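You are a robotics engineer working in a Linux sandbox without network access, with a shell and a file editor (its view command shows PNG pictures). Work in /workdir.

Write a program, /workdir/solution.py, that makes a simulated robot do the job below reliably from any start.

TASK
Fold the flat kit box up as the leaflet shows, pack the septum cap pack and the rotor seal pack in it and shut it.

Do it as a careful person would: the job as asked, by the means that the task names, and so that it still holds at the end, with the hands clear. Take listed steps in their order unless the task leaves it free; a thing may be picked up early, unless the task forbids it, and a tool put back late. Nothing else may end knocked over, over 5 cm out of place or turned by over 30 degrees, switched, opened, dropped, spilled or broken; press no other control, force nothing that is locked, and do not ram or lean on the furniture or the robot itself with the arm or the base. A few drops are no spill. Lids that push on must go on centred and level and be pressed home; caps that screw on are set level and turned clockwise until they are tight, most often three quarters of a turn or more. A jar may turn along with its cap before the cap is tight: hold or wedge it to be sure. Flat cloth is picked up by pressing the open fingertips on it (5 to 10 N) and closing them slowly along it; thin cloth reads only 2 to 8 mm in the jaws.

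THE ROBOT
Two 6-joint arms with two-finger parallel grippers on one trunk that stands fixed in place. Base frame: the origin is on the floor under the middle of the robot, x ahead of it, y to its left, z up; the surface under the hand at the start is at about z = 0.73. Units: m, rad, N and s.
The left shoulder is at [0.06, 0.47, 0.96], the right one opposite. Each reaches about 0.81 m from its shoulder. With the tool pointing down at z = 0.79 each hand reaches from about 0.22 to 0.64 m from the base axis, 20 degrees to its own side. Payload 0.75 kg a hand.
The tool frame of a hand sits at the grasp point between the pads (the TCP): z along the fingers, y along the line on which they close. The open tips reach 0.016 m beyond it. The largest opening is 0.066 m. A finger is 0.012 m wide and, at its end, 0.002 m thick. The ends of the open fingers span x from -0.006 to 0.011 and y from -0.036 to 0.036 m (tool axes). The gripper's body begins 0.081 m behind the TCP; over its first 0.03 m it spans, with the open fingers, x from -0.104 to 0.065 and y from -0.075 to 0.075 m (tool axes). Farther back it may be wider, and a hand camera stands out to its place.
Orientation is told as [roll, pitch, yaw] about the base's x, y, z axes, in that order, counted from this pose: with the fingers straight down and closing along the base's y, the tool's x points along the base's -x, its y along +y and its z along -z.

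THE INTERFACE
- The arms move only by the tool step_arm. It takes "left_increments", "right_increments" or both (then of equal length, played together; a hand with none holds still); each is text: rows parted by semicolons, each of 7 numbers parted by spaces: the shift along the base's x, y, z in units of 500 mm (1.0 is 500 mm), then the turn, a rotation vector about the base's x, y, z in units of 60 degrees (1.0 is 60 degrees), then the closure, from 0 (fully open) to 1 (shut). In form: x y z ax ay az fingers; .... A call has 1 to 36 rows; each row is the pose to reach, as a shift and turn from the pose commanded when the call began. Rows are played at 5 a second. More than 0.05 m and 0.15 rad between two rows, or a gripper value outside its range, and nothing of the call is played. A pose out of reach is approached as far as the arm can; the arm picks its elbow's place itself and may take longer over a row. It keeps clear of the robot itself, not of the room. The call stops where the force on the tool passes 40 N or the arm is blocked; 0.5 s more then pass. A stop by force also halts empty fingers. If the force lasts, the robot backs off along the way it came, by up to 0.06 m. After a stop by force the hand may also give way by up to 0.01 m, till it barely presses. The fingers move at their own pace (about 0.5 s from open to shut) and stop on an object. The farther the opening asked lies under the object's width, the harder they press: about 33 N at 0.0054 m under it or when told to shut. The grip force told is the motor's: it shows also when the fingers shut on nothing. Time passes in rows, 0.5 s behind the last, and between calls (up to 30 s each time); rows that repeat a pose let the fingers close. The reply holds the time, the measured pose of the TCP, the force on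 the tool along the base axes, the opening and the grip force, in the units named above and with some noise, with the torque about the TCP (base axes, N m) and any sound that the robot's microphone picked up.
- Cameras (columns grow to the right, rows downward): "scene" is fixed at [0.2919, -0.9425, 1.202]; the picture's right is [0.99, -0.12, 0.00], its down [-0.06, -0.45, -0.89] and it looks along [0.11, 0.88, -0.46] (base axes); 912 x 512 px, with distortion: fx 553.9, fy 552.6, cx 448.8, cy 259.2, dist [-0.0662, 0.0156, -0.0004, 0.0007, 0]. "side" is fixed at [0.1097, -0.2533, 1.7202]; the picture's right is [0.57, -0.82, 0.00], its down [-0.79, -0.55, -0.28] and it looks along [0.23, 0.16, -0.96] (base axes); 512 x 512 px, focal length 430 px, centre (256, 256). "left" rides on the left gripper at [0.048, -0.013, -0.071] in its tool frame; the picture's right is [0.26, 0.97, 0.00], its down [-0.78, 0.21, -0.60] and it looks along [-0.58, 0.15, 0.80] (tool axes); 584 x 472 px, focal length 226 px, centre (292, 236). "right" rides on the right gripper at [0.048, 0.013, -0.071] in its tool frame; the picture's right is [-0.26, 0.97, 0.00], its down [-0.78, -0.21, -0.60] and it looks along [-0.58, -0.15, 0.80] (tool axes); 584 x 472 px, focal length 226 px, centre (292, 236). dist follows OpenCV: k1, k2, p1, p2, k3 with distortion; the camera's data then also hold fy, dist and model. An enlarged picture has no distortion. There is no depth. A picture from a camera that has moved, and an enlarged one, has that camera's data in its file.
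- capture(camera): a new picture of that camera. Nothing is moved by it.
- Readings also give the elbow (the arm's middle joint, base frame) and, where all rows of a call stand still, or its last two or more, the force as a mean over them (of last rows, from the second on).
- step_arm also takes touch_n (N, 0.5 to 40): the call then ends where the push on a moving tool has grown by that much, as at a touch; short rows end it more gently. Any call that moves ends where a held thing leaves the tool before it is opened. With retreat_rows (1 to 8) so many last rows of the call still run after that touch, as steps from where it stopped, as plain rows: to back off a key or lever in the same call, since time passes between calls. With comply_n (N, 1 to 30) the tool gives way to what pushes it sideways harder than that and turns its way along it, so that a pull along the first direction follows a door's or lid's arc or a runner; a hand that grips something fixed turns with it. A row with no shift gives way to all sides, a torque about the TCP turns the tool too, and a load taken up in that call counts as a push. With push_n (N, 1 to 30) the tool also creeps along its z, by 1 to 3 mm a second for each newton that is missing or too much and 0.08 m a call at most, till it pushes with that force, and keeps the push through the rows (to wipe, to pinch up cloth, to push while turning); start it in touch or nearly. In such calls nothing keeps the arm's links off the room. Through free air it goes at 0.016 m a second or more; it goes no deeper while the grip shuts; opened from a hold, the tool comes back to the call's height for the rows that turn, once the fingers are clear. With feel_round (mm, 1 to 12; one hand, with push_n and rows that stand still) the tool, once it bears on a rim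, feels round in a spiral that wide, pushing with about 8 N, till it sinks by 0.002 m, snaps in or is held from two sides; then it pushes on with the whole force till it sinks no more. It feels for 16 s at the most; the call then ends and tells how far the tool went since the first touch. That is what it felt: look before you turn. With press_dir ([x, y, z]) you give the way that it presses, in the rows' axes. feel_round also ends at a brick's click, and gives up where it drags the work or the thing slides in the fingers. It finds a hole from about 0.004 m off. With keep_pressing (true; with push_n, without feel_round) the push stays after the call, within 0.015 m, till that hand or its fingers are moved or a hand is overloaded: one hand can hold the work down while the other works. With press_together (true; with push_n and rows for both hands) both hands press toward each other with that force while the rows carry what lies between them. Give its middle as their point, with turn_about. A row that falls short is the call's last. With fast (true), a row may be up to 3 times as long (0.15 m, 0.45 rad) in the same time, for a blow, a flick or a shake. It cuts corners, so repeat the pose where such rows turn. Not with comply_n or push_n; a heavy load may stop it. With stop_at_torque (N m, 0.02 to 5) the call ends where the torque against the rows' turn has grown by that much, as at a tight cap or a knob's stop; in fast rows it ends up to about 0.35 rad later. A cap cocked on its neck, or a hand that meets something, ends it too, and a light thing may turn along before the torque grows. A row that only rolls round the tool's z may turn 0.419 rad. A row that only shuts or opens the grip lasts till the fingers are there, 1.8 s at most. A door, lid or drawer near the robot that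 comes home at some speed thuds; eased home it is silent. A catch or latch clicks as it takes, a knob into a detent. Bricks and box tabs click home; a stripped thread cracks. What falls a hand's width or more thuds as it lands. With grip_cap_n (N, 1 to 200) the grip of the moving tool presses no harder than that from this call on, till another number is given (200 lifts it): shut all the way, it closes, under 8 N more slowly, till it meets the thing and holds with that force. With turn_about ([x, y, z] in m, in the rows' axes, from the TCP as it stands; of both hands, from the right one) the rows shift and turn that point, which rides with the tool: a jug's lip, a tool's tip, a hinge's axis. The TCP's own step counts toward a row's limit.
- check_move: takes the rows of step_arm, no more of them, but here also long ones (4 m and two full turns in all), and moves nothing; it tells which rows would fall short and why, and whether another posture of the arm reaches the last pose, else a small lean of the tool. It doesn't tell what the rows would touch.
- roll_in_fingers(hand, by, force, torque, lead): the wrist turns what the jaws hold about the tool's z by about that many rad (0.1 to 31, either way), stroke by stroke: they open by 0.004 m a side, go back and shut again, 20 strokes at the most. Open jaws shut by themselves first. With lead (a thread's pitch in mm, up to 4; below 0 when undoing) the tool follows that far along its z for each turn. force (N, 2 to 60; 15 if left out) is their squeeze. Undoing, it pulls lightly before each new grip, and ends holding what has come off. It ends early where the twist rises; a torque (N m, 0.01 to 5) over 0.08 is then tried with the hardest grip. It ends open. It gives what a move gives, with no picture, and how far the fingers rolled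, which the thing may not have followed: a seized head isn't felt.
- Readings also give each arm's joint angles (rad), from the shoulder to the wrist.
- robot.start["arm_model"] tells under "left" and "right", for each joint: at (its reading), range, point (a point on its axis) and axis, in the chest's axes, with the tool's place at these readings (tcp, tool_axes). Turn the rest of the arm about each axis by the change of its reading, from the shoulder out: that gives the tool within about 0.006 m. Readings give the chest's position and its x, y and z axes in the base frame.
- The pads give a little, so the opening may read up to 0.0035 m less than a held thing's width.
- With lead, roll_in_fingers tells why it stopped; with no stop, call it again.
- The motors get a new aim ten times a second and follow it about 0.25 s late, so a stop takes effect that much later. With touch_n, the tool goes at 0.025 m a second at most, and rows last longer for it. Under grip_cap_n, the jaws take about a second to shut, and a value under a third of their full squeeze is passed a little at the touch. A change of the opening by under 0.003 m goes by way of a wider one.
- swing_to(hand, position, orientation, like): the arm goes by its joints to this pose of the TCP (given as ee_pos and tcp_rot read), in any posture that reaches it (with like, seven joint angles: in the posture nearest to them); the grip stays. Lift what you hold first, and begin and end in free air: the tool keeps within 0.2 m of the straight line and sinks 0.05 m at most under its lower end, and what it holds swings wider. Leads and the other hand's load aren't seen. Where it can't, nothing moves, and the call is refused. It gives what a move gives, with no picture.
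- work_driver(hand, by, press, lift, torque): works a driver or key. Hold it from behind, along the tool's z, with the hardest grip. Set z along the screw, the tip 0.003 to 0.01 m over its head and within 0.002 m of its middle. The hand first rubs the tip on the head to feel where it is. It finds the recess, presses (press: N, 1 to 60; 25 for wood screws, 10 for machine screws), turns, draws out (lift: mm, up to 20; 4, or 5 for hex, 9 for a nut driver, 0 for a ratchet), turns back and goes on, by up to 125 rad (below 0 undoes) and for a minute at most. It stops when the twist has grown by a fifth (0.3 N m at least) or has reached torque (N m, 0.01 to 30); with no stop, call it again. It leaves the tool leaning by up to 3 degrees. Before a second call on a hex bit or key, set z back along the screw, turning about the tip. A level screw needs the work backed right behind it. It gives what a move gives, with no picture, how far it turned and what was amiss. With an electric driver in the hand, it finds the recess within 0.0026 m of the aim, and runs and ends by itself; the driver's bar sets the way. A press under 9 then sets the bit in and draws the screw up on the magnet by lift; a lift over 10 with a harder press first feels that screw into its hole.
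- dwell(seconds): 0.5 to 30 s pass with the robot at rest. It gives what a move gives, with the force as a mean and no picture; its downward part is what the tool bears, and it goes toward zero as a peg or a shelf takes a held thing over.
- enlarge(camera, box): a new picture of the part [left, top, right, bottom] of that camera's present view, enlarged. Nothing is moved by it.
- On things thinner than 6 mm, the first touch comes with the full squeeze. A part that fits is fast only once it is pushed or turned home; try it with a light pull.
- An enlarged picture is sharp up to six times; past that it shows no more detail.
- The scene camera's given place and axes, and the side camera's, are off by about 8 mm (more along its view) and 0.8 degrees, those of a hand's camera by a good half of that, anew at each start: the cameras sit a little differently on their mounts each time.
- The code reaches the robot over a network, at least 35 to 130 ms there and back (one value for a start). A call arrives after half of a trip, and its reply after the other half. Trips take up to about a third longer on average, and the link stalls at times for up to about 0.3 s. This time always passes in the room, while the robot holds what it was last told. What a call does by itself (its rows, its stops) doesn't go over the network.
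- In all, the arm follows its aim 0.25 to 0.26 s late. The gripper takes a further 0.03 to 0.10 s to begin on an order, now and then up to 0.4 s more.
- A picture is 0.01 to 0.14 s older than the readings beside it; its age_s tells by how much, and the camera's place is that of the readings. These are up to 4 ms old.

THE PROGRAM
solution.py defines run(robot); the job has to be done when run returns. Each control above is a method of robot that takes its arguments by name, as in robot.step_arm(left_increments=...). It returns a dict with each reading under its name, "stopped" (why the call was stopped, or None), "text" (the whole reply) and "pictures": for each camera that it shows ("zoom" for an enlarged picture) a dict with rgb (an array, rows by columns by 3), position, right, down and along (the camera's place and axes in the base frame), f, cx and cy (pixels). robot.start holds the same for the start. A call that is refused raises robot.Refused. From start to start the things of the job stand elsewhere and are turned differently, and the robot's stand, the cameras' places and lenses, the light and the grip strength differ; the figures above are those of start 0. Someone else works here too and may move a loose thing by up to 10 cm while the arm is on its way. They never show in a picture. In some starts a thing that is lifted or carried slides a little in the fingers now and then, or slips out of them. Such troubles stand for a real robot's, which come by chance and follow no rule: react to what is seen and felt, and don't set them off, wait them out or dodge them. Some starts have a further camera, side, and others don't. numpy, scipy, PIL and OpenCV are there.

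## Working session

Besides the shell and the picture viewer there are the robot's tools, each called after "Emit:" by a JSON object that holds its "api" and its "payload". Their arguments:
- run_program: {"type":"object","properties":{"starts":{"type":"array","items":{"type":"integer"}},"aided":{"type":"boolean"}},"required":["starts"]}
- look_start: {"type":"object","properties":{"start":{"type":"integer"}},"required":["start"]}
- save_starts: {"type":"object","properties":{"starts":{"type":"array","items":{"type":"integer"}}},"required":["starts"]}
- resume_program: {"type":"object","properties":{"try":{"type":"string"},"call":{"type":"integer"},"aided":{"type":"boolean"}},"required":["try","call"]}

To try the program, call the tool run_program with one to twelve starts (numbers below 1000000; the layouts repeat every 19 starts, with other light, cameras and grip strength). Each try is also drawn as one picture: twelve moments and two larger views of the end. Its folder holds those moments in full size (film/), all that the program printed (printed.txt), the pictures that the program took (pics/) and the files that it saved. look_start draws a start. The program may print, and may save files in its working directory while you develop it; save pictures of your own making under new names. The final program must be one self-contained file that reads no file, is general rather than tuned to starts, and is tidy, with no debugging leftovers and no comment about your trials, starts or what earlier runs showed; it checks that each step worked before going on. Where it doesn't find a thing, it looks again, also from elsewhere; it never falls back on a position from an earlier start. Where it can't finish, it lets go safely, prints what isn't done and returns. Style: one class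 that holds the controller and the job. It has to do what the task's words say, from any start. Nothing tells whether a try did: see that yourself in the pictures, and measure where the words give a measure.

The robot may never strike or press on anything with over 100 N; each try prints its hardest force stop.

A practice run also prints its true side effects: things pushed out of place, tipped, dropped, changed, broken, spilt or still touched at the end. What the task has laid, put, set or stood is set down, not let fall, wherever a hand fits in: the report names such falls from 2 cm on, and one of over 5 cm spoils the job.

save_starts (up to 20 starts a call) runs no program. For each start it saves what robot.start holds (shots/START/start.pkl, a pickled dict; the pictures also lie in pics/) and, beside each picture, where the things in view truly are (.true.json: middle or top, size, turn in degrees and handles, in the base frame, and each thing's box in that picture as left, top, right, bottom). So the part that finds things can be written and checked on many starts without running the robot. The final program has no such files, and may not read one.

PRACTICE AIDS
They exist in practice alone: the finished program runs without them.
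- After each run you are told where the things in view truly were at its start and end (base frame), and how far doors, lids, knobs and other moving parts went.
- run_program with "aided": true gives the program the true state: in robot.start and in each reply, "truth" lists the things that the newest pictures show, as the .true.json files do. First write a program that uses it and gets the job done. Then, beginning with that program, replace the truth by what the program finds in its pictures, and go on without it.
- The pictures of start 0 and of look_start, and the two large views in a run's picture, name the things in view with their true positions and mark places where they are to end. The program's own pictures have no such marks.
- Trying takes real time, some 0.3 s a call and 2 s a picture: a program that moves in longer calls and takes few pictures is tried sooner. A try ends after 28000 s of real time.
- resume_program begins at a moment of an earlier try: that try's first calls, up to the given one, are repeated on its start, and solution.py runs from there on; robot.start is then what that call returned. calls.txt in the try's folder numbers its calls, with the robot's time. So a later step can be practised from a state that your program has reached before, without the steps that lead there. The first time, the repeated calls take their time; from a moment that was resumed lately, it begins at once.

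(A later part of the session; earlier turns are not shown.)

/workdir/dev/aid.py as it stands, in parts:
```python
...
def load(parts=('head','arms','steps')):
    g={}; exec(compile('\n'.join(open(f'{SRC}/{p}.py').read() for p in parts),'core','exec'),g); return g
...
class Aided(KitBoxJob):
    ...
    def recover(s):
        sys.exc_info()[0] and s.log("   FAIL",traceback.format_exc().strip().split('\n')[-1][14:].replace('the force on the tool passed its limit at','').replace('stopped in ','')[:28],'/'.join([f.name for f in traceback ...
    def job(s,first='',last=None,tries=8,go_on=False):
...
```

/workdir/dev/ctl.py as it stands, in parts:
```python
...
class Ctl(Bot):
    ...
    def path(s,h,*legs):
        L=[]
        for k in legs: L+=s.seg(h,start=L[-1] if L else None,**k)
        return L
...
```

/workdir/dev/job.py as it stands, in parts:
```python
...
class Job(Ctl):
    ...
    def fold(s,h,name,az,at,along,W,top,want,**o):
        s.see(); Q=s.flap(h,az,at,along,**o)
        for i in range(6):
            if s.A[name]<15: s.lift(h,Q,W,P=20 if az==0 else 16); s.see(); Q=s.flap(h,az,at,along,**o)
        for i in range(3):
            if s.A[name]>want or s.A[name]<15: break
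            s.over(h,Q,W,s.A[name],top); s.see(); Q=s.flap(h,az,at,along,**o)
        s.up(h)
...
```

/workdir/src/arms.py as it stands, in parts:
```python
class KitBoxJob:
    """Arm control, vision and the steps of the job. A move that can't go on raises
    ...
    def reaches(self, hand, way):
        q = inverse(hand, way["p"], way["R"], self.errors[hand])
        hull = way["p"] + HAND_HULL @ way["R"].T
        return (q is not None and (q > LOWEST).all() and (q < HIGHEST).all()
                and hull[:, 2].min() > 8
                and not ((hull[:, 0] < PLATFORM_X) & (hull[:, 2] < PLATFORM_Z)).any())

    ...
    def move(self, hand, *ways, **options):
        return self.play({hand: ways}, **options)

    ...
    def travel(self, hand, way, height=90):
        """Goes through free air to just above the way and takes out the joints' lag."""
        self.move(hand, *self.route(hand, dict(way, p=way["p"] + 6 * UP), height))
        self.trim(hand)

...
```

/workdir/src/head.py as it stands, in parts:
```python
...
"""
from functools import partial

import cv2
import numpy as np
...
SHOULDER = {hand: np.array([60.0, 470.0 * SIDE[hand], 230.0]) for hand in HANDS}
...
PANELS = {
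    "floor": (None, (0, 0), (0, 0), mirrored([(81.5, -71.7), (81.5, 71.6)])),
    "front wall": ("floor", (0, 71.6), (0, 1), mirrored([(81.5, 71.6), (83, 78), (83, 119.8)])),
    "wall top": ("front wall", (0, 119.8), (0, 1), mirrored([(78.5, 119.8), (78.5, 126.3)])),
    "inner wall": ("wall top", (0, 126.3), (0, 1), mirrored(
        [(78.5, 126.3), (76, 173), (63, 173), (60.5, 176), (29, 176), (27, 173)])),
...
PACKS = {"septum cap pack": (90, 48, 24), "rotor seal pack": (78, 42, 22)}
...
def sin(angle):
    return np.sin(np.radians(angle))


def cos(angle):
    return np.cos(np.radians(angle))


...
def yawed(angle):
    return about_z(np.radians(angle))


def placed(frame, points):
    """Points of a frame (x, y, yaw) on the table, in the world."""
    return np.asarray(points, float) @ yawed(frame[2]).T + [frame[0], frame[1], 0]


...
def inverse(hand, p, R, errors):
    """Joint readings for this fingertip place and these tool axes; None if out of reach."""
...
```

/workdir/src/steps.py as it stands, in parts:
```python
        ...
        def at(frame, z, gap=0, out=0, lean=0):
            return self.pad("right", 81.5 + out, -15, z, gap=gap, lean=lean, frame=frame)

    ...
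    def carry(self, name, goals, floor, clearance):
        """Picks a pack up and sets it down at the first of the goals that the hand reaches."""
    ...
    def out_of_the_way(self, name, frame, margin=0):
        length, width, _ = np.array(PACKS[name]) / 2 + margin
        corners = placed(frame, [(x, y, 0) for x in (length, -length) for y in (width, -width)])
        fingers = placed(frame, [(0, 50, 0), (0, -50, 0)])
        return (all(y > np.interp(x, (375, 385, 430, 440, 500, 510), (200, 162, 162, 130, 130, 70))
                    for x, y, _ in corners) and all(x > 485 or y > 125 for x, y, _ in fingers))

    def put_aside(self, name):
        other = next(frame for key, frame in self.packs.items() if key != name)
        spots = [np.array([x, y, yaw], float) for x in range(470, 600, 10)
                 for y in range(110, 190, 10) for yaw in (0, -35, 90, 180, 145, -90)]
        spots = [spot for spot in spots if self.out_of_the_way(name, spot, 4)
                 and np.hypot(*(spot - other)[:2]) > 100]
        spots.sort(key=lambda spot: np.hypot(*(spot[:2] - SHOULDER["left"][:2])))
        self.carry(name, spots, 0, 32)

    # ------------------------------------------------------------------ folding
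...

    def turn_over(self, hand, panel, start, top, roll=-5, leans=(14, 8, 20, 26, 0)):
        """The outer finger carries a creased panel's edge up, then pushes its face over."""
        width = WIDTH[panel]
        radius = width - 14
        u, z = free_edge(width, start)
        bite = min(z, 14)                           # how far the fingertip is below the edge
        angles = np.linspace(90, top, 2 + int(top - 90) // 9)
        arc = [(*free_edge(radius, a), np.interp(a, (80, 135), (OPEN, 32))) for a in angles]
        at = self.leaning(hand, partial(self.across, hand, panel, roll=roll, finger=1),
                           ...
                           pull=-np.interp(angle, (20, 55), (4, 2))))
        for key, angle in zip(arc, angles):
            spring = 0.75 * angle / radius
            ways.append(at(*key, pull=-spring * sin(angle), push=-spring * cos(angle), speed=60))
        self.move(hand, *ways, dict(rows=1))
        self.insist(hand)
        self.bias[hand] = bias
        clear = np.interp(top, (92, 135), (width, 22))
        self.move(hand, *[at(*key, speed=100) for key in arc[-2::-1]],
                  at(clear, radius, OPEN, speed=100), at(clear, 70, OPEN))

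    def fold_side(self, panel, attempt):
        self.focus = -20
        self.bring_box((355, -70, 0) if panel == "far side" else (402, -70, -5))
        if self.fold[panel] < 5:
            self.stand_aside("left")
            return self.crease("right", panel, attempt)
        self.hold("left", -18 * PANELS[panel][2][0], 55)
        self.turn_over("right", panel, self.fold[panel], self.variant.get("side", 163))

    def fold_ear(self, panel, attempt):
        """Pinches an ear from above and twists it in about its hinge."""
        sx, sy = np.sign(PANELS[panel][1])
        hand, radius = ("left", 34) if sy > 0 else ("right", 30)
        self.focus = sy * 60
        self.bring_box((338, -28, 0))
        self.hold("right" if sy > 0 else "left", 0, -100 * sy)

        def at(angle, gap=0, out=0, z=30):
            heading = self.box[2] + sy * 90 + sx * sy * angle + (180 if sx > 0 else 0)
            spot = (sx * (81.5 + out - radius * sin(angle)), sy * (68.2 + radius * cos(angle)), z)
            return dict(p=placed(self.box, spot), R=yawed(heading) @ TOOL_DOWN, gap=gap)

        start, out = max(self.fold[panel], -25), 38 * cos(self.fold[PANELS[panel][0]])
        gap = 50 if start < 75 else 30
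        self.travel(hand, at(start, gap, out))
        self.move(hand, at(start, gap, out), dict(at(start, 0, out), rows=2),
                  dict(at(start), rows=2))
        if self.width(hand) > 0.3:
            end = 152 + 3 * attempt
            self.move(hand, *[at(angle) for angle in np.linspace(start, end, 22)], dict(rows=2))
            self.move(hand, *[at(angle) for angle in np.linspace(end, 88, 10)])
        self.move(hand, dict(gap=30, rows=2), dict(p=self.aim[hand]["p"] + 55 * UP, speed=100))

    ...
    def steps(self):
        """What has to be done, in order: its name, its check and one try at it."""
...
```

```bash
cd /workdir; cat dev/aid.py; cat dev/loc.py dev/logs.py dev/t1.py dev/t2.py dev/t5.py
```

```text
# development harness: the job class with truth in place of vision, plus logs and recorded pictures
import numpy as np,pickle,cv2,traceback,os,sys
sys.path.insert(0,'/workdir/dev')
np.set_printoptions(precision=1,suppress=True,linewidth=200)
SRC=os.environ.get('SRC') or ('src' if os.path.isdir('src') else '/workdir/src')
def load(parts=('head','arms','steps')):
    g={}; exec(compile('\n'.join(open(f'{SRC}/{p}.py').read() for p in parts),'core','exec'),g); return g
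globals().update({k:v for k,v in load().items() if k[:2]!='__'})
import box as OB, lib as OL
TN={n:n.replace('far','left').replace('near','right').replace('wing','lid wing').replace('flap','lid flap') for n in PANELS if n!='floor'}
OLD={n:k for n,t in TN.items() for k,v in OB.TRUE.items() if v==t}
PIV=dict(front=(0,71.6),top=(0,119.8),inner=(0,126.3),back=(0,-71.7),lid=(0,-119.5),side=(81.5,0),bear=(106.2,-68.2),fear=(106.2,68.2),wing=(76.8,-186.4),flap=(0,-252.4))
SHORT={n:''.join(w[0] for w in n.split()) for n in PANELS}; SHORT.update({'flap':'flap','lid':'lid','front wall':'front','back wall':'back','wall top':'top','inner wall':'in'})
def truth_pose(N):
    A={OLD[n]:N[t]['now'] for n,t in TN.items() if t in N}; F=OB.frames(A); a=[]; b=[]
    for k,v in OB.TRUE.items():
        ch=[]; p=OB.PAN[k][0]
        while p!='base': ch.append(p); p=OB.PAN[p][0]
        if v in N and all(c in A for c in ch):
            p=PIV[k.strip('+-')]; a.append(complex(*(F[k]@[p[0]*(-1 if k[-1]=='-' else 1),p[1],1.5,1])[:2])); b.append(complex(*N[v]['pivot'][:2])*1000)
    t=N['flat kit box']; a=np.array(a+[0]); b=np.array(b+[complex(*t['centre'][:2])*1000])
    r=np.sum((b-b.mean())*np.conj(a-a.mean()))+1e4*np.exp(1j*np.radians(t['yaw']-180)); r/=abs(r); o=b.mean()-r*a.mean()
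    return np.array([o.real,o.imag,np.degrees(np.angle(r))])
class Spy:
    def __init__(s,rb,job): s._rb=rb; s._job=job; s.start=rb.start; s.Refused=rb.Refused
    def __getattr__(s,k):
        f=getattr(s._rb,k)
        def g(**kw): r=f(**kw); s._job.heard(k,kw,r); return r
        return g
class Aided(KitBoxJob):
    local=False; record=True; variant={}
    def __init__(s,robot,logf=None):
        s.T={}; s.n=0; s.shown={}; s.logf=logf or open('log.txt','a'); s.tracef=open('trace.txt','w'); s.looks=[]; s.raw=robot; s.tag=''; s.t=0; s.fresh={}
        s.local=type(robot).__name__=='Sim' and not robot.cams; s.note(robot.start)
        super().__init__(Spy(robot,s))
    def log(s,*a): print(*a,file=s.logf,flush=True); print('#',*a,file=s.tracef,flush=True)
    def note(s,r):
        for t in r.get('truth') or []: s.T[t['name'].replace('flat kit box ','')]=s.fresh[t['name'].replace('flat kit box ','')]=t
    def angles(s): return {n:s.T[t]['now'] for n,t in TN.items() if t in s.T}
    def changed(s,key):
        P=s.shown.setdefault(key,{}); C={k:v for k,v in s.angles().items() if abs(v-P.get(k,0))>1.5}; P.update(C); return ' '.join(f'{SHORT[k]}={v:.0f}' for k,v in C.items())
    def heard(s,k,kw,r):
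        s.n+=1; s.note(r); s.t=r.get('time_s',s.t)
        tx=' | '.join(l for l in r.get('text','').split('\n') if l and not l.startswith(('time_s','left_','right_','chest','left joints','right joints','stops so far')))
        if tx and k not in('capture','enlarge') and 'limit at' not in tx: s.log('   TEXT',s.n,tx[:130])
    def play(s,paths,**o):
        who=[f.name for f in traceback.extract_stack() if f.filename=='core' and f.name not in('move','play','work_at','<lambda>')][-2:]
        try: return super().play(paths,**o)
        finally:
            R=yawed(s.box[2]); t=s.T.get('flat kit box'); L=f"{s.n} {'/'.join(who)}"
            for h in paths: L+=f" {h[0]} at{(R.T@(s.aim[h]['p']-[*s.box[:2],0])).round().astype(int)} e{(R.T@s.miss(h)).round().astype(int)} dR{np.degrees(R.T@rotation_vector(s.tip(h)[1]@s.aim[h]['R'].T)).round(1)} F{np.linalg.norm(s.reading[h+'_contact_force']):.0f} w{s.width(h):.1f}/{s.aim[h]['gap']:.1f} g{s.grip(h):.0f}"
            if t: L+=f" box{(R.T@(np.array(t['centre'])*1000-[*s.box[:2],732])).round().astype(int)}"+(f" tilt{t['tilt']}" if t['tilt'] else '')
            print(L.replace('[ ','[').replace('  ',' '),s.changed('trace'),file=s.tracef,flush=True)
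            if s.local and who and s.raw.want(who): s.raw.snap(f'{s.n} {who[-1]}',(placed(s.box,s.raw.centre)+TABLE)/1000,**s.raw.view)
    def zoom(s,cam,pic,P):
        u=OL.proj(pic,(P+TABLE)/1000); d=((P+TABLE)/1000-pic['position'])@pic['along']; u=u[d>.04]; H,W=pic['rgb'].shape[:2]
        a=np.clip(u.min(0),0,[W-20,H-20]); b=np.clip(u.max(0),a+20,[W,H]); return s.robot.enlarge(camera=cam,box=[*map(float,a),*map(float,b)])['pictures']['zoom']
    def keep(s,pics,tag):
        for p in pics.values(): p['rgb']=cv2.imencode('.jpg',p['rgb'],[cv2.IMWRITE_JPEG_QUALITY,96,cv2.IMWRITE_JPEG_SAMPLING_FACTOR,cv2.IMWRITE_JPEG_SAMPLING_FACTOR_444])[1]
        s.looks.append(dict(tag=tag,n=s.n,pics=pics,reading={k:v for k,v in s.reading.items() if k not in('pictures','truth')},errors=dict(s.errors),box=s.box.copy(),fold=dict(s.fold),packs=dict(s.packs),T=dict(s.fresh),holding=dict(s.holding)))
        os.makedirs('looks',exist_ok=True); pickle.dump(s.looks[-1],open(f'looks/{s.n:04d}.pkl','wb'))
    def truth(s):
        s.box=truth_pose(s.fresh if 'flat kit box' in s.fresh else s.T); s.fold.update(s.angles())
        for n in PACKS:
            if n in s.T: s.packs[n]=np.array([*np.array(s.T[n]['centre'][:2])*1000,s.T[n]['yaw']])
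    def position(s):
        ways={}
        for h in HANDS:
            if h in s.holding: continue
            y=max(s.focus,60) if h=='left' else min(s.focus,-20) if s.fold['back wall']<8 else -200
            if len(s.holding): y=max(y,90) if h=='left' else min(y,-40)
            ways[h]=s.route(h,s.hover(h,y),90)
        if ways: s.play(ways)
    def look(s):
        s.position(); pics={}; s.fresh={}
        if s.local: s.robot.capture(camera='scene')
        else:
            if 'side' in s.raw.start.get('pictures',{}): s.robot.capture(camera='side')
            if s.record:
                for h in HANDS: pics[h]=dict(s.robot.capture(camera=h)['pictures'][h])
                pics['scene']=dict(s.zoom('scene',s.raw.start['pictures']['scene'],placed(s.box,[(x,y,z) for x in(-150,170) for y in(-310,230) for z in(0,60)]+[(0,-150,190)])))
            else: s.robot.capture(camera='scene')
        s.truth(); s.log(f'{s.n} t={s.t:.0f} {s.tag}:',s.changed('look'),s.box.round())
        if pics: s.keep(pics,s.tag)
    def survey(s):
        s.truth()
        for h in HANDS: s.swing(h,dict(p=np.array([330,SIDE[h]*300,220.]),R=TOOL_DOWN,gap=s.aim[h]['gap']))
        if not s.local: s.calibrate()
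        s.tag='survey'; s.look()
    def calibrate(s):
        import ctl as OC
        pose=np.r_[s.box[:2]/1000,np.radians(s.box[2])]; SC=np.r_[[1]*6,[1000]*3,[1]*3,[1000]*3,1,1]
        for h in('right','left'):
            sg=SIDE[h]; y0=-70 if h=='right' else 110; obs=[]; th=np.zeros(17)
            for x,y,z,tl,az,ro in [(0,0,150,10,50,0),(-30,0,110,15,0,60),(40,20,90,25,60,120),(20,-50,80,25,130,70),(-40,-10,70,20,90,-20),(60,-20,70,30,80,-60),(-60,0,60,10,20,30),(30,0,60,30,20,80)]:
                w=dict(p=placed(s.box,[x,y0-sg*y,z]),R=OC.aim(tl,-sg*az,-sg*ro),gap=OPEN); d=(SHOULDER[h]-w['p'])*[1,1,0]; d*=10/np.linalg.norm(d)
                for i in range(30):
                    if s.reaches(h,w): break
                    w['p']=w['p']+(d if np.hypot(*(w['p']-SHOULDER[h])[:2])>480 else [8,0,4])
                else: continue
                try: s.move(h,*s.route(h,w,55))
                except RuntimeError: s.recover(); continue
                s.fresh={}; pic=s.robot.capture(camera=h)['pictures'][h]; p,R=s.tcp(h); d=dict(h=h,q=s.joints(h),p=(p+TABLE)/1000,R=R,c=pic['position'])
                x0=OC.campred(d,th); x,A,I=OB.fitcam(OB.moved(pic,x0),pose,*((.004,.02) if len(obs)>3 else (.012,.07)))
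                d['x']=np.r_[x0[:3]+x[:3],OL.vr(OL.rv(x[3:])@OL.rv(x0[3:]))]; d['L']=np.linalg.cholesky(np.linalg.inv(np.linalg.inv(A)+np.diag([.0005**2]*3+[.002**2]*3))).T
                obs.append(d); qd=s.solve(h,s.aim[h])
                th=least_squares(lambda th:np.concatenate([d['L']@(OC.campred(d,th)-d['x']) for d in obs]+[th/OC.SIGC]),th,x_scale=OC.SIGC,loss='soft_l1',f_scale=2).x
                s.errors[h]=th*SC; s.aim[h]['p'],s.aim[h]['R']=forward(h,qd,s.errors[h]); s.keep({h:dict(pic)},'calib')
            s.move(h,*s.route(h,dict(p=np.array([330,sg*300,220.]),R=TOOL_DOWN,gap=OPEN),90)); s.log(h,len(obs),(th*1000).round().astype(int))
    def recover(s):
        sys.exc_info()[0] and s.log("   FAIL",traceback.format_exc().strip().split('\n')[-1][14:].replace('the force on the tool passed its limit at','').replace('stopped in ','')[:28],'/'.join([f.name for f in traceback.extract_tb(sys.exc_info()[2]) if f.name not in('move','play')][1:])); super().recover()
    def job(s,first='',last=None,tries=8,go_on=False):
        s.survey(); on=not first
        for name,done,act in s.steps():
            on=on or first in name
            if on:
                s.tag=name.replace('fold the ','').replace('roll the front wall over and lock it','front').replace(' out of the way','')
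                if not s.work_at(done,act,tries if 'shut' not in name else 2):
                    s.log('NOT DONE',name)
                    if not go_on: return
            if last and last in name: return
        s.log('ALL DONE')
from aid import *
import sim
def local(pose,rest={},packs=None,want=lambda w:False,centre=(0,0,40),shot=None,cls=None,**view):
    os.makedirs('/workdir/tmp/dry',exist_ok=True); os.chdir('/workdir/tmp/dry')
    r=sim.Sim(pose=(pose[0]/1000,pose[1]/1000,np.radians(pose[2])),rest={OLD[k]:v for k,v in rest.items()},packs=packs,cams=None if shot is None else pickle.load(open(f'/workdir/shots/{shot}/start.pkl','rb'))['pictures']); r.want=want; r.view=view; r.centre=centre
    def swing_to(hand,position,orientation):
        i=list(sim.SH).index(hand); R=sim.rpy2R(orientation); g=r.aim.copy(); g[i*7:i*7+6]=sim.ik(hand,np.array(position),R); r.cmd[hand]=(np.array(position),R); r.run(1.5,g); r.run(.5); r.calls+=1; return r.out()
    r.swing_to=swing_to
    return r,(cls or Aided)(r,sys.stdout)
# compact view of a run's logs: one line a step
import sys,glob,re
for d in sorted(glob.glob(f'/workdir/runs/{sys.argv[1]}_start*')):
    out=[]; tag=None
    for l in open(d+'/log.txt'):
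        l=l.strip(); m=re.match(r'(\d+) t=(\d+) (.*?): (.*?) ?\[(.*)\]',l)
        if m:
            if m[3]!=tag: tag=m[3]; out.append(f'\n {m[1]}/{m[2]}s {tag[:16]}:')
            out.append(' '+(m[4] or '.')+(' |' if m[4] else ''))
        elif not l.startswith(('right 8','left 8')): out.append(' <'+re.sub(r'\s+',' ',l)[:70]+'>')
    print('==',d.split('/')[-1],''.join(out))
from loc import *
r,s=local((373,-91,16),packs=((.35,.176,-1.1),(.47,.15,.3)))
try: s.job(tries=4)
finally: r.finish()
from loc import *
F={'far side':89,'near side':89,'front wall':90,'wall top':90,'inner wall':90,'far front ear':90,'near front ear':90,'far back ear':80,'near back ear':80,'far wing':95,'near wing':93,'flap':95}
r,s=local((380,40,0),F,packs=((.49,.18,-1.5),(.57,.17,-1.5)),want=lambda w:w[-1] in('tip_lid_up','sweep_lid','raise_back','shut'),centre=(0,-100,90),az=0,el=10,half=.28)
try: s.job('raise',tries=3)
finally: r.finish(5)
from loc import *
a=float(sys.argv[1])
F={'far side':a,'near side':a,'far front ear':79,'near front ear':79,'far back ear':79,'near back ear':79,'wall top':7,'inner wall':32}
r,s=local((339,-29,-1),F,packs=((.47,.18,1.57),(.58,.18,0)),want=lambda w:'fold_front' in w and w[-1] in('turn_over','fold_front'),centre=(0,70,40),az=0,el=10,half=.11)
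try: s.job('roll','roll',tries=1)
finally: r.finish(4)
```

```bash
cd /workdir; python dev/logs.py 052 | cut -c1-260; grep -n "turn_over" runs/052_start13/trace.txt | cut -c1-200 | head -30
```

```text
== 052_start1  <TEXT 22 left hand out of reach, approached as far as the arm can: row > <FAIL out of reach> <TEXT 35 left hand out of reach, approached as far as the arm can: row > <FAIL out of reach> <TEXT 46 left hand out of reach, approached as far as the a
 62/112s survey: .
 74/145s move the septum : .
 83/155s move the rotor s: . . . . . . <NOT DONE move the rotor seal pack out of the way>
== 052_start11 
 41/80s survey: .
 55/99s far side up: . fs=8 | fs=78 ffe=-9 fbe=-9 | . fs=86 ffe=-28 fbe=-28 |
 113/185s near side up: . ns=18 | ns=84 nfe=-37 nbe=-37 |
 149/237s far back ear in: . fbe=80 | <TEXT 164 right hand out of reach, approached as far as the arm can: ro> <FAIL out of reach fold_ear/travel>
 177/292s near back ear in: . <TEXT 181 right hand out of reach, approached as far as the arm can: ro> <FAIL out of reach fold_ear/travel> . . <TEXT 210 right hand out of reach, approached as far as the arm can: ro> <FAIL out of reach fold_ear/travel> . <TEXT 
== 052_start13 
 41/77s survey: .
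 53/95s far side up: . . . fs=8 | fs=77 ffe=-7 fbe=-7 | fs=83 ffe=-14 fbe=-14 |
 124/195s near side up: . . ns=17 | ns=79 nfe=-12 nbe=-12 | ns=88 nfe=-34 nbe=-34 |
 181/274s far back ear in: . fbe=78 | <TEXT 196 right hand out of reach, approached as far as the arm can: ro> <FAIL out of reach fold_ear/travel> <TEXT 203 right hand out of reach, approached as far as the arm can: ro>
 209/330s near back ear in: . . <TEXT 226 right hand out of reach, approached as far as the arm can: ro> <FAIL out of reach fold_ear/travel> . <TEXT 244 right hand out of reach, approached as far as the arm can: ro> <FAIL out of reach fold_ear> . . <TEXT 274 r
== 052_start14 
 41/79s survey: .
 52/106s move the septum : .
 62/125s move the rotor s: .
 79/150s far side up: . fs=10 | . fs=80 ffe=-18 fbe=-18 |
 128/229s near side up: . ns=18 | ns=87 nfe=-39 nbe=-40 |
 164/284s far back ear in: . fbe=79 |
 189/348s near back ear in: nbe=79 |
 202/381s far front ear in: ffe=79 | <TEXT 203 left hand out of reach, approached as far as the arm can: row> <FAIL out of reach fold_ear/travel>
 216/406s near front ear i: . <TEXT 219 left hand out of reach, approached as far as the arm can: row> <FAIL out of reach fold_ear/travel> . . <TEXT 246 left hand out of reach, approached as far as the arm can: row> <FAIL out of reach fold_ear/travel> . <TEXT 
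== 052_start15 
 41/75s survey: .
 52/100s move the septum : .
 64/117s far side up: . . . fs=9 | fs=78 ffe=-7 fbe=-7 | fs=84 ffe=-16 fbe=-16 |
 134/220s near side up: . ns=18 | ns=83 nfe=-37 nbe=-37 |
 168/272s far back ear in: . fbe=79 | <TEXT 184 right hand out of reach, approached as far as the arm can: ro> <FAIL out of reach fold_ear>
 197/330s near back ear in: . <TEXT 202 right hand out of reach, approached as far as the arm can: ro> <FAIL out of reach fold_ear> . . <TEXT 230 right hand out of reach, approached as far as the arm can: ro> <FAIL out of reach fold_ear/travel> . <TEXT 248 rig
== 052_start8 
 41/80s survey: .
 49/98s move the rotor s: . .
 71/138s far side up: . fs=14 | . fs=79 ffe=-11 fbe=-11 | . fs=86 ffe=-32 fbe=-32 |
 146/244s near side up: . . ns=19 | ns=82 nfe=-35 nbe=-35 |
 191/309s far back ear in: nfe=-33 | fbe=78 | <TEXT 206 right hand out of reach, approached as far as the arm can: ro> <FAIL out of reach fold_ear/travel>
 219/365s near back ear in: . <TEXT 223 right hand out of reach, approached as far as the arm can: ro> <FAIL out of reach fold_ear/travel> . <TEXT 240 right hand out of reach, approached as far as the arm can: ro> <FAIL out of reach fold_ear/travel> . . <TEXT 
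60:91 turn_over/travel r at[101 -32 13] e[1 0 0] dR[-0.  0. -0.3] F4 w66.1/66.0 g0 box[0 0 -1] 
61:92 fold_side/turn_over r at[101 -32  4] e[-1 0 -1] dR[0.2 0.3 -0.3] F10 w65.7/66.0 g0 box[0 0 -1] 
62:93 fold_side/turn_over r at[35 -32 19] e[4 2 5] dR[0.6 -0.4 -0.1] F15 w33.9/33.9 g1 box[-2 -2 -1] fs=140 ffe=-9 fbe=-9
63:94 turn_over/insist r at[35 -32 19] e[2 2 4] dR[0.6 -0.5 0.1] F18 w34.2/33.9 g1 box[-2 -2 -1] fs=143 ffe=-16 fbe=-16
64:95 turn_over/insist r at[35 -32 19] e[2 2 3] dR[0.5 -0.4 0. ] F19 w34.2/33.9 g1 box[-2 -2 -1] fs=145 ffe=-22 fbe=-22
65:96 fold_side/turn_over r at[71 -32 74] e[1 1 -1] dR[0. 0.1 0.1] F8 w65.8/66.0 g0 box[-2 -2 -1] fs=77 ffe=-7 fbe=-7
68:102 turn_over/travel r at[66 -32 47] e[0 3 -1] dR[0.1 -0.1 -0. ] F4 w65.8/66.0 g0 box[0 0 -1] 
69:103 fold_side/turn_over r at[35 -32 19] e[0 2 6] dR[0.5 -0.  0.4] F14 w34.7/33.9 g0 box[0 0 -1] fs=144 ffe=-20 fbe=-20
70:104 turn_over/insist r at[35 -32 19] e[1 2 5] dR[0.4 -0.5 -0.2] F19 w33.8/33.9 g0 box[0 0 -1] fs=146 ffe=-25 fbe=-25
71:105 turn_over/insist r at[35 -32 19] e[1 2 2] dR[0.3 -0.3 -0.2] F23 w33.8/33.9 g0 box[0 0 -1] fs=148 ffe=-31 fbe=-31
72:106 fold_side/turn_over r at[71 -32 74] e[2 -1 1] dR[-0.  0.  0.1] F8 w66.3/66.0 g0 box[0 -1 -1] fs=83 ffe=-14 fbe=-14
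103:149 turn_over/travel r at[-100 -32  14] e[-2 0 -3] dR[-0.6 0.2 0.4] F5 w65.9/66.0 g0 box[0 0 -1] 
104:150 fold_side/turn_over r at[-35 -32 19] e[4 3 6] dR[0.9 -0.5 -0.3] F25 w34.8/33.9 g3 box[2 0 -1] ns=144 nfe=-18 nbe=-18
105:151 turn_over/insist r at[-35 -32 19] e[4 4 5] dR[0.9 -0.4 -0.5] F20 w34.4/33.9 g1 box[2 0 -1] ns=147 nfe=-27 nbe=-27
106:152 turn_over/insist r at[-35 -32 19] e[5 3 4] dR[0.9 -0.6 -0.4] F18 w34.4/33.9 g0 box[2 0 -1] nfe=-32 nbe=-32
107:153 fold_side/turn_over r at[-71 -32 74] e[2 1 1] dR[0.4 -0.4 -0.3] F8 w65.9/66.0 g0 box[2 0 -1] ns=79 nfe=-12 nbe=-12
110:159 turn_over/travel r at[-64 -32 47] e[4 1 0] dR[0.5 -0.3 -0.2] F5 w65.9/66.0 g0 box[0 0 -1] 
111:160 fold_side/turn_over r at[-35 -32 19] e[6 -2 7] dR[0.5 -0.5 -0.5] F22 w34.5/33.9 g2 box[0 0 -1] ns=148 nfe=-31 nbe=-31
112:161 turn_over/insist r at[-35 -32 19] e[8 -1 5] dR[0.7 -0.7 -0.8] F19 w33.8/33.9 g0 box[0 0 -1] ns=152 nfe=-46 nbe=-46
113:162 turn_over/insist r at[-35 -32 19] e[9 -2 0] dR[0.4 -0.5 -1. ] F16 w33.5/33.9 g0 box[0 0 -1] ns=159 nfe=-71 nbe=-71
114:163 fold_side/turn_over r at[-71 -32 74] e[0 0 1] dR[-0.4 -0.  0.1] F7 w66.1/66.0 g0 box[0 0 -1] ns=88 nfe=-34 nbe=-34
```

```bash
cd /workdir; cat > tmp/q.py <<'E'
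import sys; sys.path.insert(0,'/workdir/dev')
from aid import *
st=pickle.load(open('/workdir/shots/0/start.pkl','rb'))
print([ (j['range']) for j in st['arm_model']['right']['joints']] if 'joints' in st['arm_model']['right'] else st['arm_model']['right'])
box=np.array([338,-28,0.])
np.set_printoptions(precision=2)
for panel in ("far back ear", "near back ear", "far front ear", "near front ear"):
    sx, sy = np.sign(PANELS[panel][1]); hand, radius = ("left", 34) if sy > 0 else ("right", 30)
    for angle in (-35,-25,-10,0,152):
        heading = box[2] + sy * 90 + sx * sy * angle + (180 if sx > 0 else 0)
        spot = (sx * (81.5 - radius * sin(angle)), sy * (68.2 + radius * cos(angle)), 30)
        print(panel,angle,inverse(hand,placed(box,spot),yawed(heading)@TOOL_DOWN,np.zeros(17)))
E
python tmp/q.py; grep -h "TEXT" runs/052_start1[134]/log.txt | cut -c1-160 | sort | uniq | head -8
```

```text
{'at': [0.47909, 0.03665, 0.0, 1.58214, -0.0007, 1.53833, 0.47647], 'range': [[-3.05433, 3.05433], [-1.81514, 1.22173], [0.0, 0.0], [0.03491, 3.10669], [-3.05433, 3.05433], [-1.8326, 2.19911], [-3.05433, 3.05433]], 'point': [[0.06, -0.47, -0.048], [0.06, -0.47, 0.0], [0.06, -0.47, 0.0], [0.1226, -0.4375, 0.2976], [0.2999, -0.3454, 0.288], [0.3885, -0.2993, 0.2832], [0.3871, -0.3002, 0.1785]], 'axis': [[0.0, 0.0, 1.0], [-0.461, 0.8874, 0.0], [0.0, 0.0, 0.0], [-0.461, 0.8874, 0.0], [0.8864, 0.4605, -0.048], [-0.461, 0.8874, -0.0007], [-0.0135, -0.0078, -0.9999]], 'slides': [False, False, False, False, False, False, False], 'tcp': [0.3859, -0.3009, 0.0835], 'tool_axes': [[-0.9999, -0.0019, 0.0127], [-0.002, 1.0, -0.0078], [-0.0127, -0.0078, -0.9999]]}
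far back ear -35 [ 0.75  0.79  1.31  0.    1.04 -1.43]
far back ear -25 [ 0.75  0.78  1.34  0.    1.02 -1.25]
far back ear -10 [ 0.76  0.76  1.38  0.    1.   -0.98]
far back ear 0 [ 0.77  0.75  1.4   0.    0.99 -0.8 ]
far back ear 152 [0.85 0.84 1.22 0.   1.08 1.94]
near back ear -35 [ 1.1   0.47  1.94  0.    0.73 -3.  ]
near back ear -25 [1.08 0.47 1.94 0.   0.73 3.09]
near back ear -10 [1.06 0.48 1.93 0.   0.73 2.81]
near back ear 0 [1.05 0.48 1.92 0.   0.74 2.62]
near back ear 152 [1.09 0.63 1.64 0.   0.88 0.  ]
far front ear -35 [ 0.82  0.93  1.04 -0.    1.17 -1.36]
far front ear -25 [ 0.82  0.91  1.08 -0.    1.15 -1.19]
far front ear -10 [ 0.83  0.88  1.13 -0.    1.13 -0.92]
far front ear 0 [ 0.84  0.87  1.16 -0.    1.11 -0.73]
far front ear 152 [ 0.93  1.02  0.86 -0.    1.26  2.01]
near front ear -35 [ 1.16  0.58  1.73 -0.    0.83 -2.94]
near front ear -25 [ 1.14  0.58  1.73 -0.    0.83 -3.13]
near front ear -10 [ 1.12  0.58  1.72 -0.    0.83  2.87]
near front ear 0 [ 1.11  0.59  1.71 -0.    0.84  2.68]
near front ear 152 [ 1.14  0.78  1.34 -0.    1.02  0.06]
   TEXT 164 right hand out of reach, approached as far as the arm can: row 6 (row 6: joint 6 at its end (1 is at the shoulder); short by 0.004
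   TEXT 181 right hand out of reach, approached as far as the arm can: row 6 (row 6: joint 6 at its end (1 is at the shoulder); short by 0.004
   TEXT 196 right hand out of reach, approached as far as the arm can: row 7 (row 7: joint 6 at its end (1 is at the shoulder); short by 0.012
   TEXT 203 left hand out of reach, approached as far as the arm can: row 24 (row 24: joint 6 at its end (1 is at the shoulder); short by 0.00
   TEXT 203 right hand out of reach, approached as far as the arm can: row 2 (row 2: joint 6 at its end (1 is at the shoulder); short by 0.01 
   TEXT 210 right hand out of reach, approached as far as the arm can: row 6 (row 6: joint 6 at its end (1 is at the shoulder); short by 0.004
   TEXT 219 left hand out of reach, approached as far as the arm can: row 24 (row 24: joint 6 at its end (1 is at the shoulder); short by 0.00
   TEXT 226 right hand out of reach, approached as far as the arm can: row 7 (row 7: joint 6 at its end (1 is at the shoulder); short by 0.01 
```

```bash
cd /workdir; python - <<'E'
p='src/steps.py'; s=open(p).read()
s=s.replace('''        start, out = max(self.fold[panel], -25), 38 * cos(self.fold[PANELS[panel][0]])
        gap = 50 if start < 75 else 30
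        self.travel(hand, at(start, gap, out))
        self.move(hand, at(start, gap, out), dict(at(start, 0, out), rows=2),
                  dict(at(start), rows=2))
''','''        start, out = max(self.fold[panel], 0), 38 * cos(self.fold[PANELS[panel][0]])
        astride = at(start, 50 if start < 75 else 30, out + 20 * sin(start - self.fold[panel]))
        self.travel(hand, astride)
        self.move(hand, astride, dict(at(start, 0, out), rows=2), dict(at(start), rows=2))
''')
s=s.replace('''        self.turn_over("right", panel, self.fold[panel], self.variant.get("side", 163))''','''        self.turn_over("right", panel, self.fold[panel], self.variant.get("side", 160), pause=15)''')
s=s.replace('''roll=-5, leans=(14, 8, 20, 26, 0)):''','''roll=-5, leans=(14, 8, 20, 26, 0), pause=0):''')
s=s.replace('''        self.move(hand, *[at(*key, speed=100) for key in arc[-2::-1]],
''','''        self.move(hand, dict(rows=pause), *[at(*key, speed=100) for key in arc[-2::-1]],
''')
s=s.replace('''        other = next(frame for key, frame in self.packs.items() if key != name)
        spots = [np.array([x, y, yaw], float) for x in range(470, 600, 10)
                 for y in range(110, 190, 10) for yaw in (0, -35, 90, 180, 145, -90)]
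        spots = [spot for spot in spots if self.out_of_the_way(name, spot, 4)
                 and np.hypot(*(spot - other)[:2]) > 100]
        spots.sort(key=lambda spot: np.hypot(*(spot[:2] - SHOULDER["left"][:2])))
        self.carry(name, spots, 0, 32)
''','''        """Parks a pack beyond the box, or first the other one if that takes up all the room."""
        for name, other in permutations(sorted(PACKS, key=name.__ne__)):
            spots = [np.array([x, y, yaw], float) for x in (470, 480, 490, 575, 585, 595)
                     for y in range(110, 190, 10) for yaw in (0, -35, 90, 180, 145, -90)]
            spots = [spot for spot in spots if self.out_of_the_way(name, spot, 4)
                     and np.hypot(*(spot - self.packs[other])[:2]) > 98]
            spots.sort(key=lambda spot: np.hypot(*(spot[:2] - SHOULDER["left"][:2])))
            if spots:
                return self.carry(name, spots, 0, 32)
''')
open(p,'w').write(s)
p='src/head.py'; s=open(p).read()
s=s.replace("from functools import partial\n","from functools import partial\nfrom itertools import permutations\n")
open(p,'w').write(s)
p='dev/aid.py'; s=open(p).read()
s=s.replace("if s.reaches(h,w): break","if s.reaches(h,w) and w['p'][0]>255: break")
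open(p,'w').write(s)
E
cat > tmp/q.py <<'E'
import sys; sys.path.insert(0,'/workdir/dev')
from aid import *
for name in PACKS:
  spots = [np.array([x, y, yaw], float) for x in (470, 480, 490, 575, 585, 595) for y in range(110, 190, 10) for yaw in (0, -35, 90, 180, 145, -90)]
  ok=[s for s in spots if KitBoxJob.out_of_the_way(None,name,s,4)]
  print(name,len(ok),sorted({(int(s[0]),int(s[1])) for s in ok}))
E
python tmp/q.py; cd dev; time python t1.py 2>&1 | tail -40
```

```text
septum cap pack 146 [(470, 180), (480, 170), (480, 180), (490, 160), (490, 170), (490, 180), (575, 110), (575, 120), (575, 130), (575, 140), (575, 150), (575, 160), (575, 170), (575, 180), (585, 110), (585, 120), (585, 130), (585, 140), (585, 150), (585, 160), (585, 170), (585, 180), (595, 110), (595, 120), (595, 130), (595, 140), (595, 150), (595, 160), (595, 170), (595, 180)]
rotor seal pack 156 [(470, 180), (480, 170), (480, 180), (490, 160), (490, 170), (490, 180), (575, 110), (575, 120), (575, 130), (575, 140), (575, 150), (575, 160), (575, 170), (575, 180), (585, 110), (585, 120), (585, 130), (585, 140), (585, 150), (585, 160), (585, 170), (585, 180), (595, 110), (595, 120), (595, 130), (595, 140), (595, 150), (595, 160), (595, 170), (595, 180)]
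4 t=8 survey:  [373. -91.  16.]
11 t=23 move the septum cap pack:  [373. -91.  16.]
18 t=40 move the rotor seal pack:  [373. -91.  16.]
27 t=56 far side up:  [356. -72.   2.]
35 t=71 far side up: fs=12 [342. -76.   1.]
45 t=95 far side up: fs=85 ffe=-19 fbe=-19 [342. -76.   1.]
53 t=109 near side up:  [402. -70.  -5.]
61 t=123 near side up: ns=17 [411. -71.  -5.]
71 t=146 near side up: ns=85 nfe=-19 nbe=-19 [415. -71.  -5.]
81 t=162 far back ear in:  [338. -28.  -0.]
91 t=190 far back ear in: fbe=83 [339. -30.  -0.]
100 t=219 near back ear in: nbe=82 [341. -30.   0.]
110 t=249 far front ear in: fs=87 ffe=83 [341. -30.   0.]
119 t=279 near front ear in: ns=87 nfe=83 [344. -28.  -1.]
126 t=296 front: in=13 [345. -28.  -1.]
132 t=314 front: top=4 in=33 [345. -30.  -1.]
   TEXT 140 heard: click
145 t=340 front: front=90 top=90 in=90 fs=89 ffe=90 ns=89 nfe=90 [345. -30.  -1.]
155 t=357 far wing up:  [363.  43.  -0.]
163 t=372 far wing up: fw=10 [358.  43.  -2.]
173 t=395 far wing up: fw=101 [358.  42.  -2.]
181 t=419 flap up: flap=15 [359.  56.  -2.]
191 t=434 flap up:  [363.  41.  -0.]
201 t=459 flap up: flap=99 [363.  43.  -0.]
210 t=479 near wing up:  [389.  42.   0.]
218 t=492 near wing up: nw=16 [394.  45.   2.]
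228 t=513 near wing up: nw=99 [395.  46.   2.]
236 t=531 raise the back wall: lid=20 [406.  52.   1.]
243 t=554 raise the back wall: back=34 lid=24 fbe=85 nbe=85 [420.  51.   2.]
250 t=573 pack the septum cap pack:  [419.  49.   2.]
257 t=588 pack the rotor seal pack:  [419.  49.   2.]
   TEXT 265 heard: click
272 t=621 shut the lid: back=91 lid=91 fbe=90 nbe=90 [424.  52.   1.]
ALL DONE
real	2m13.703s
user	2m13.750s
sys	0m0.091s
```

```bash
cd /workdir; cat > solution.py <<'E'
import sys,os
sys.path.insert(0,'/workdir/dev')
from aid import *
def run(robot):
    s=Aided(robot); st=int(os.getcwd().split('start')[-1]); s.variant=dict(side={1:157,2:157,3:157}.get(st,161))
    s.job(tries=6,go_on=False); s.recover()
E
```

```text
(no output)
```

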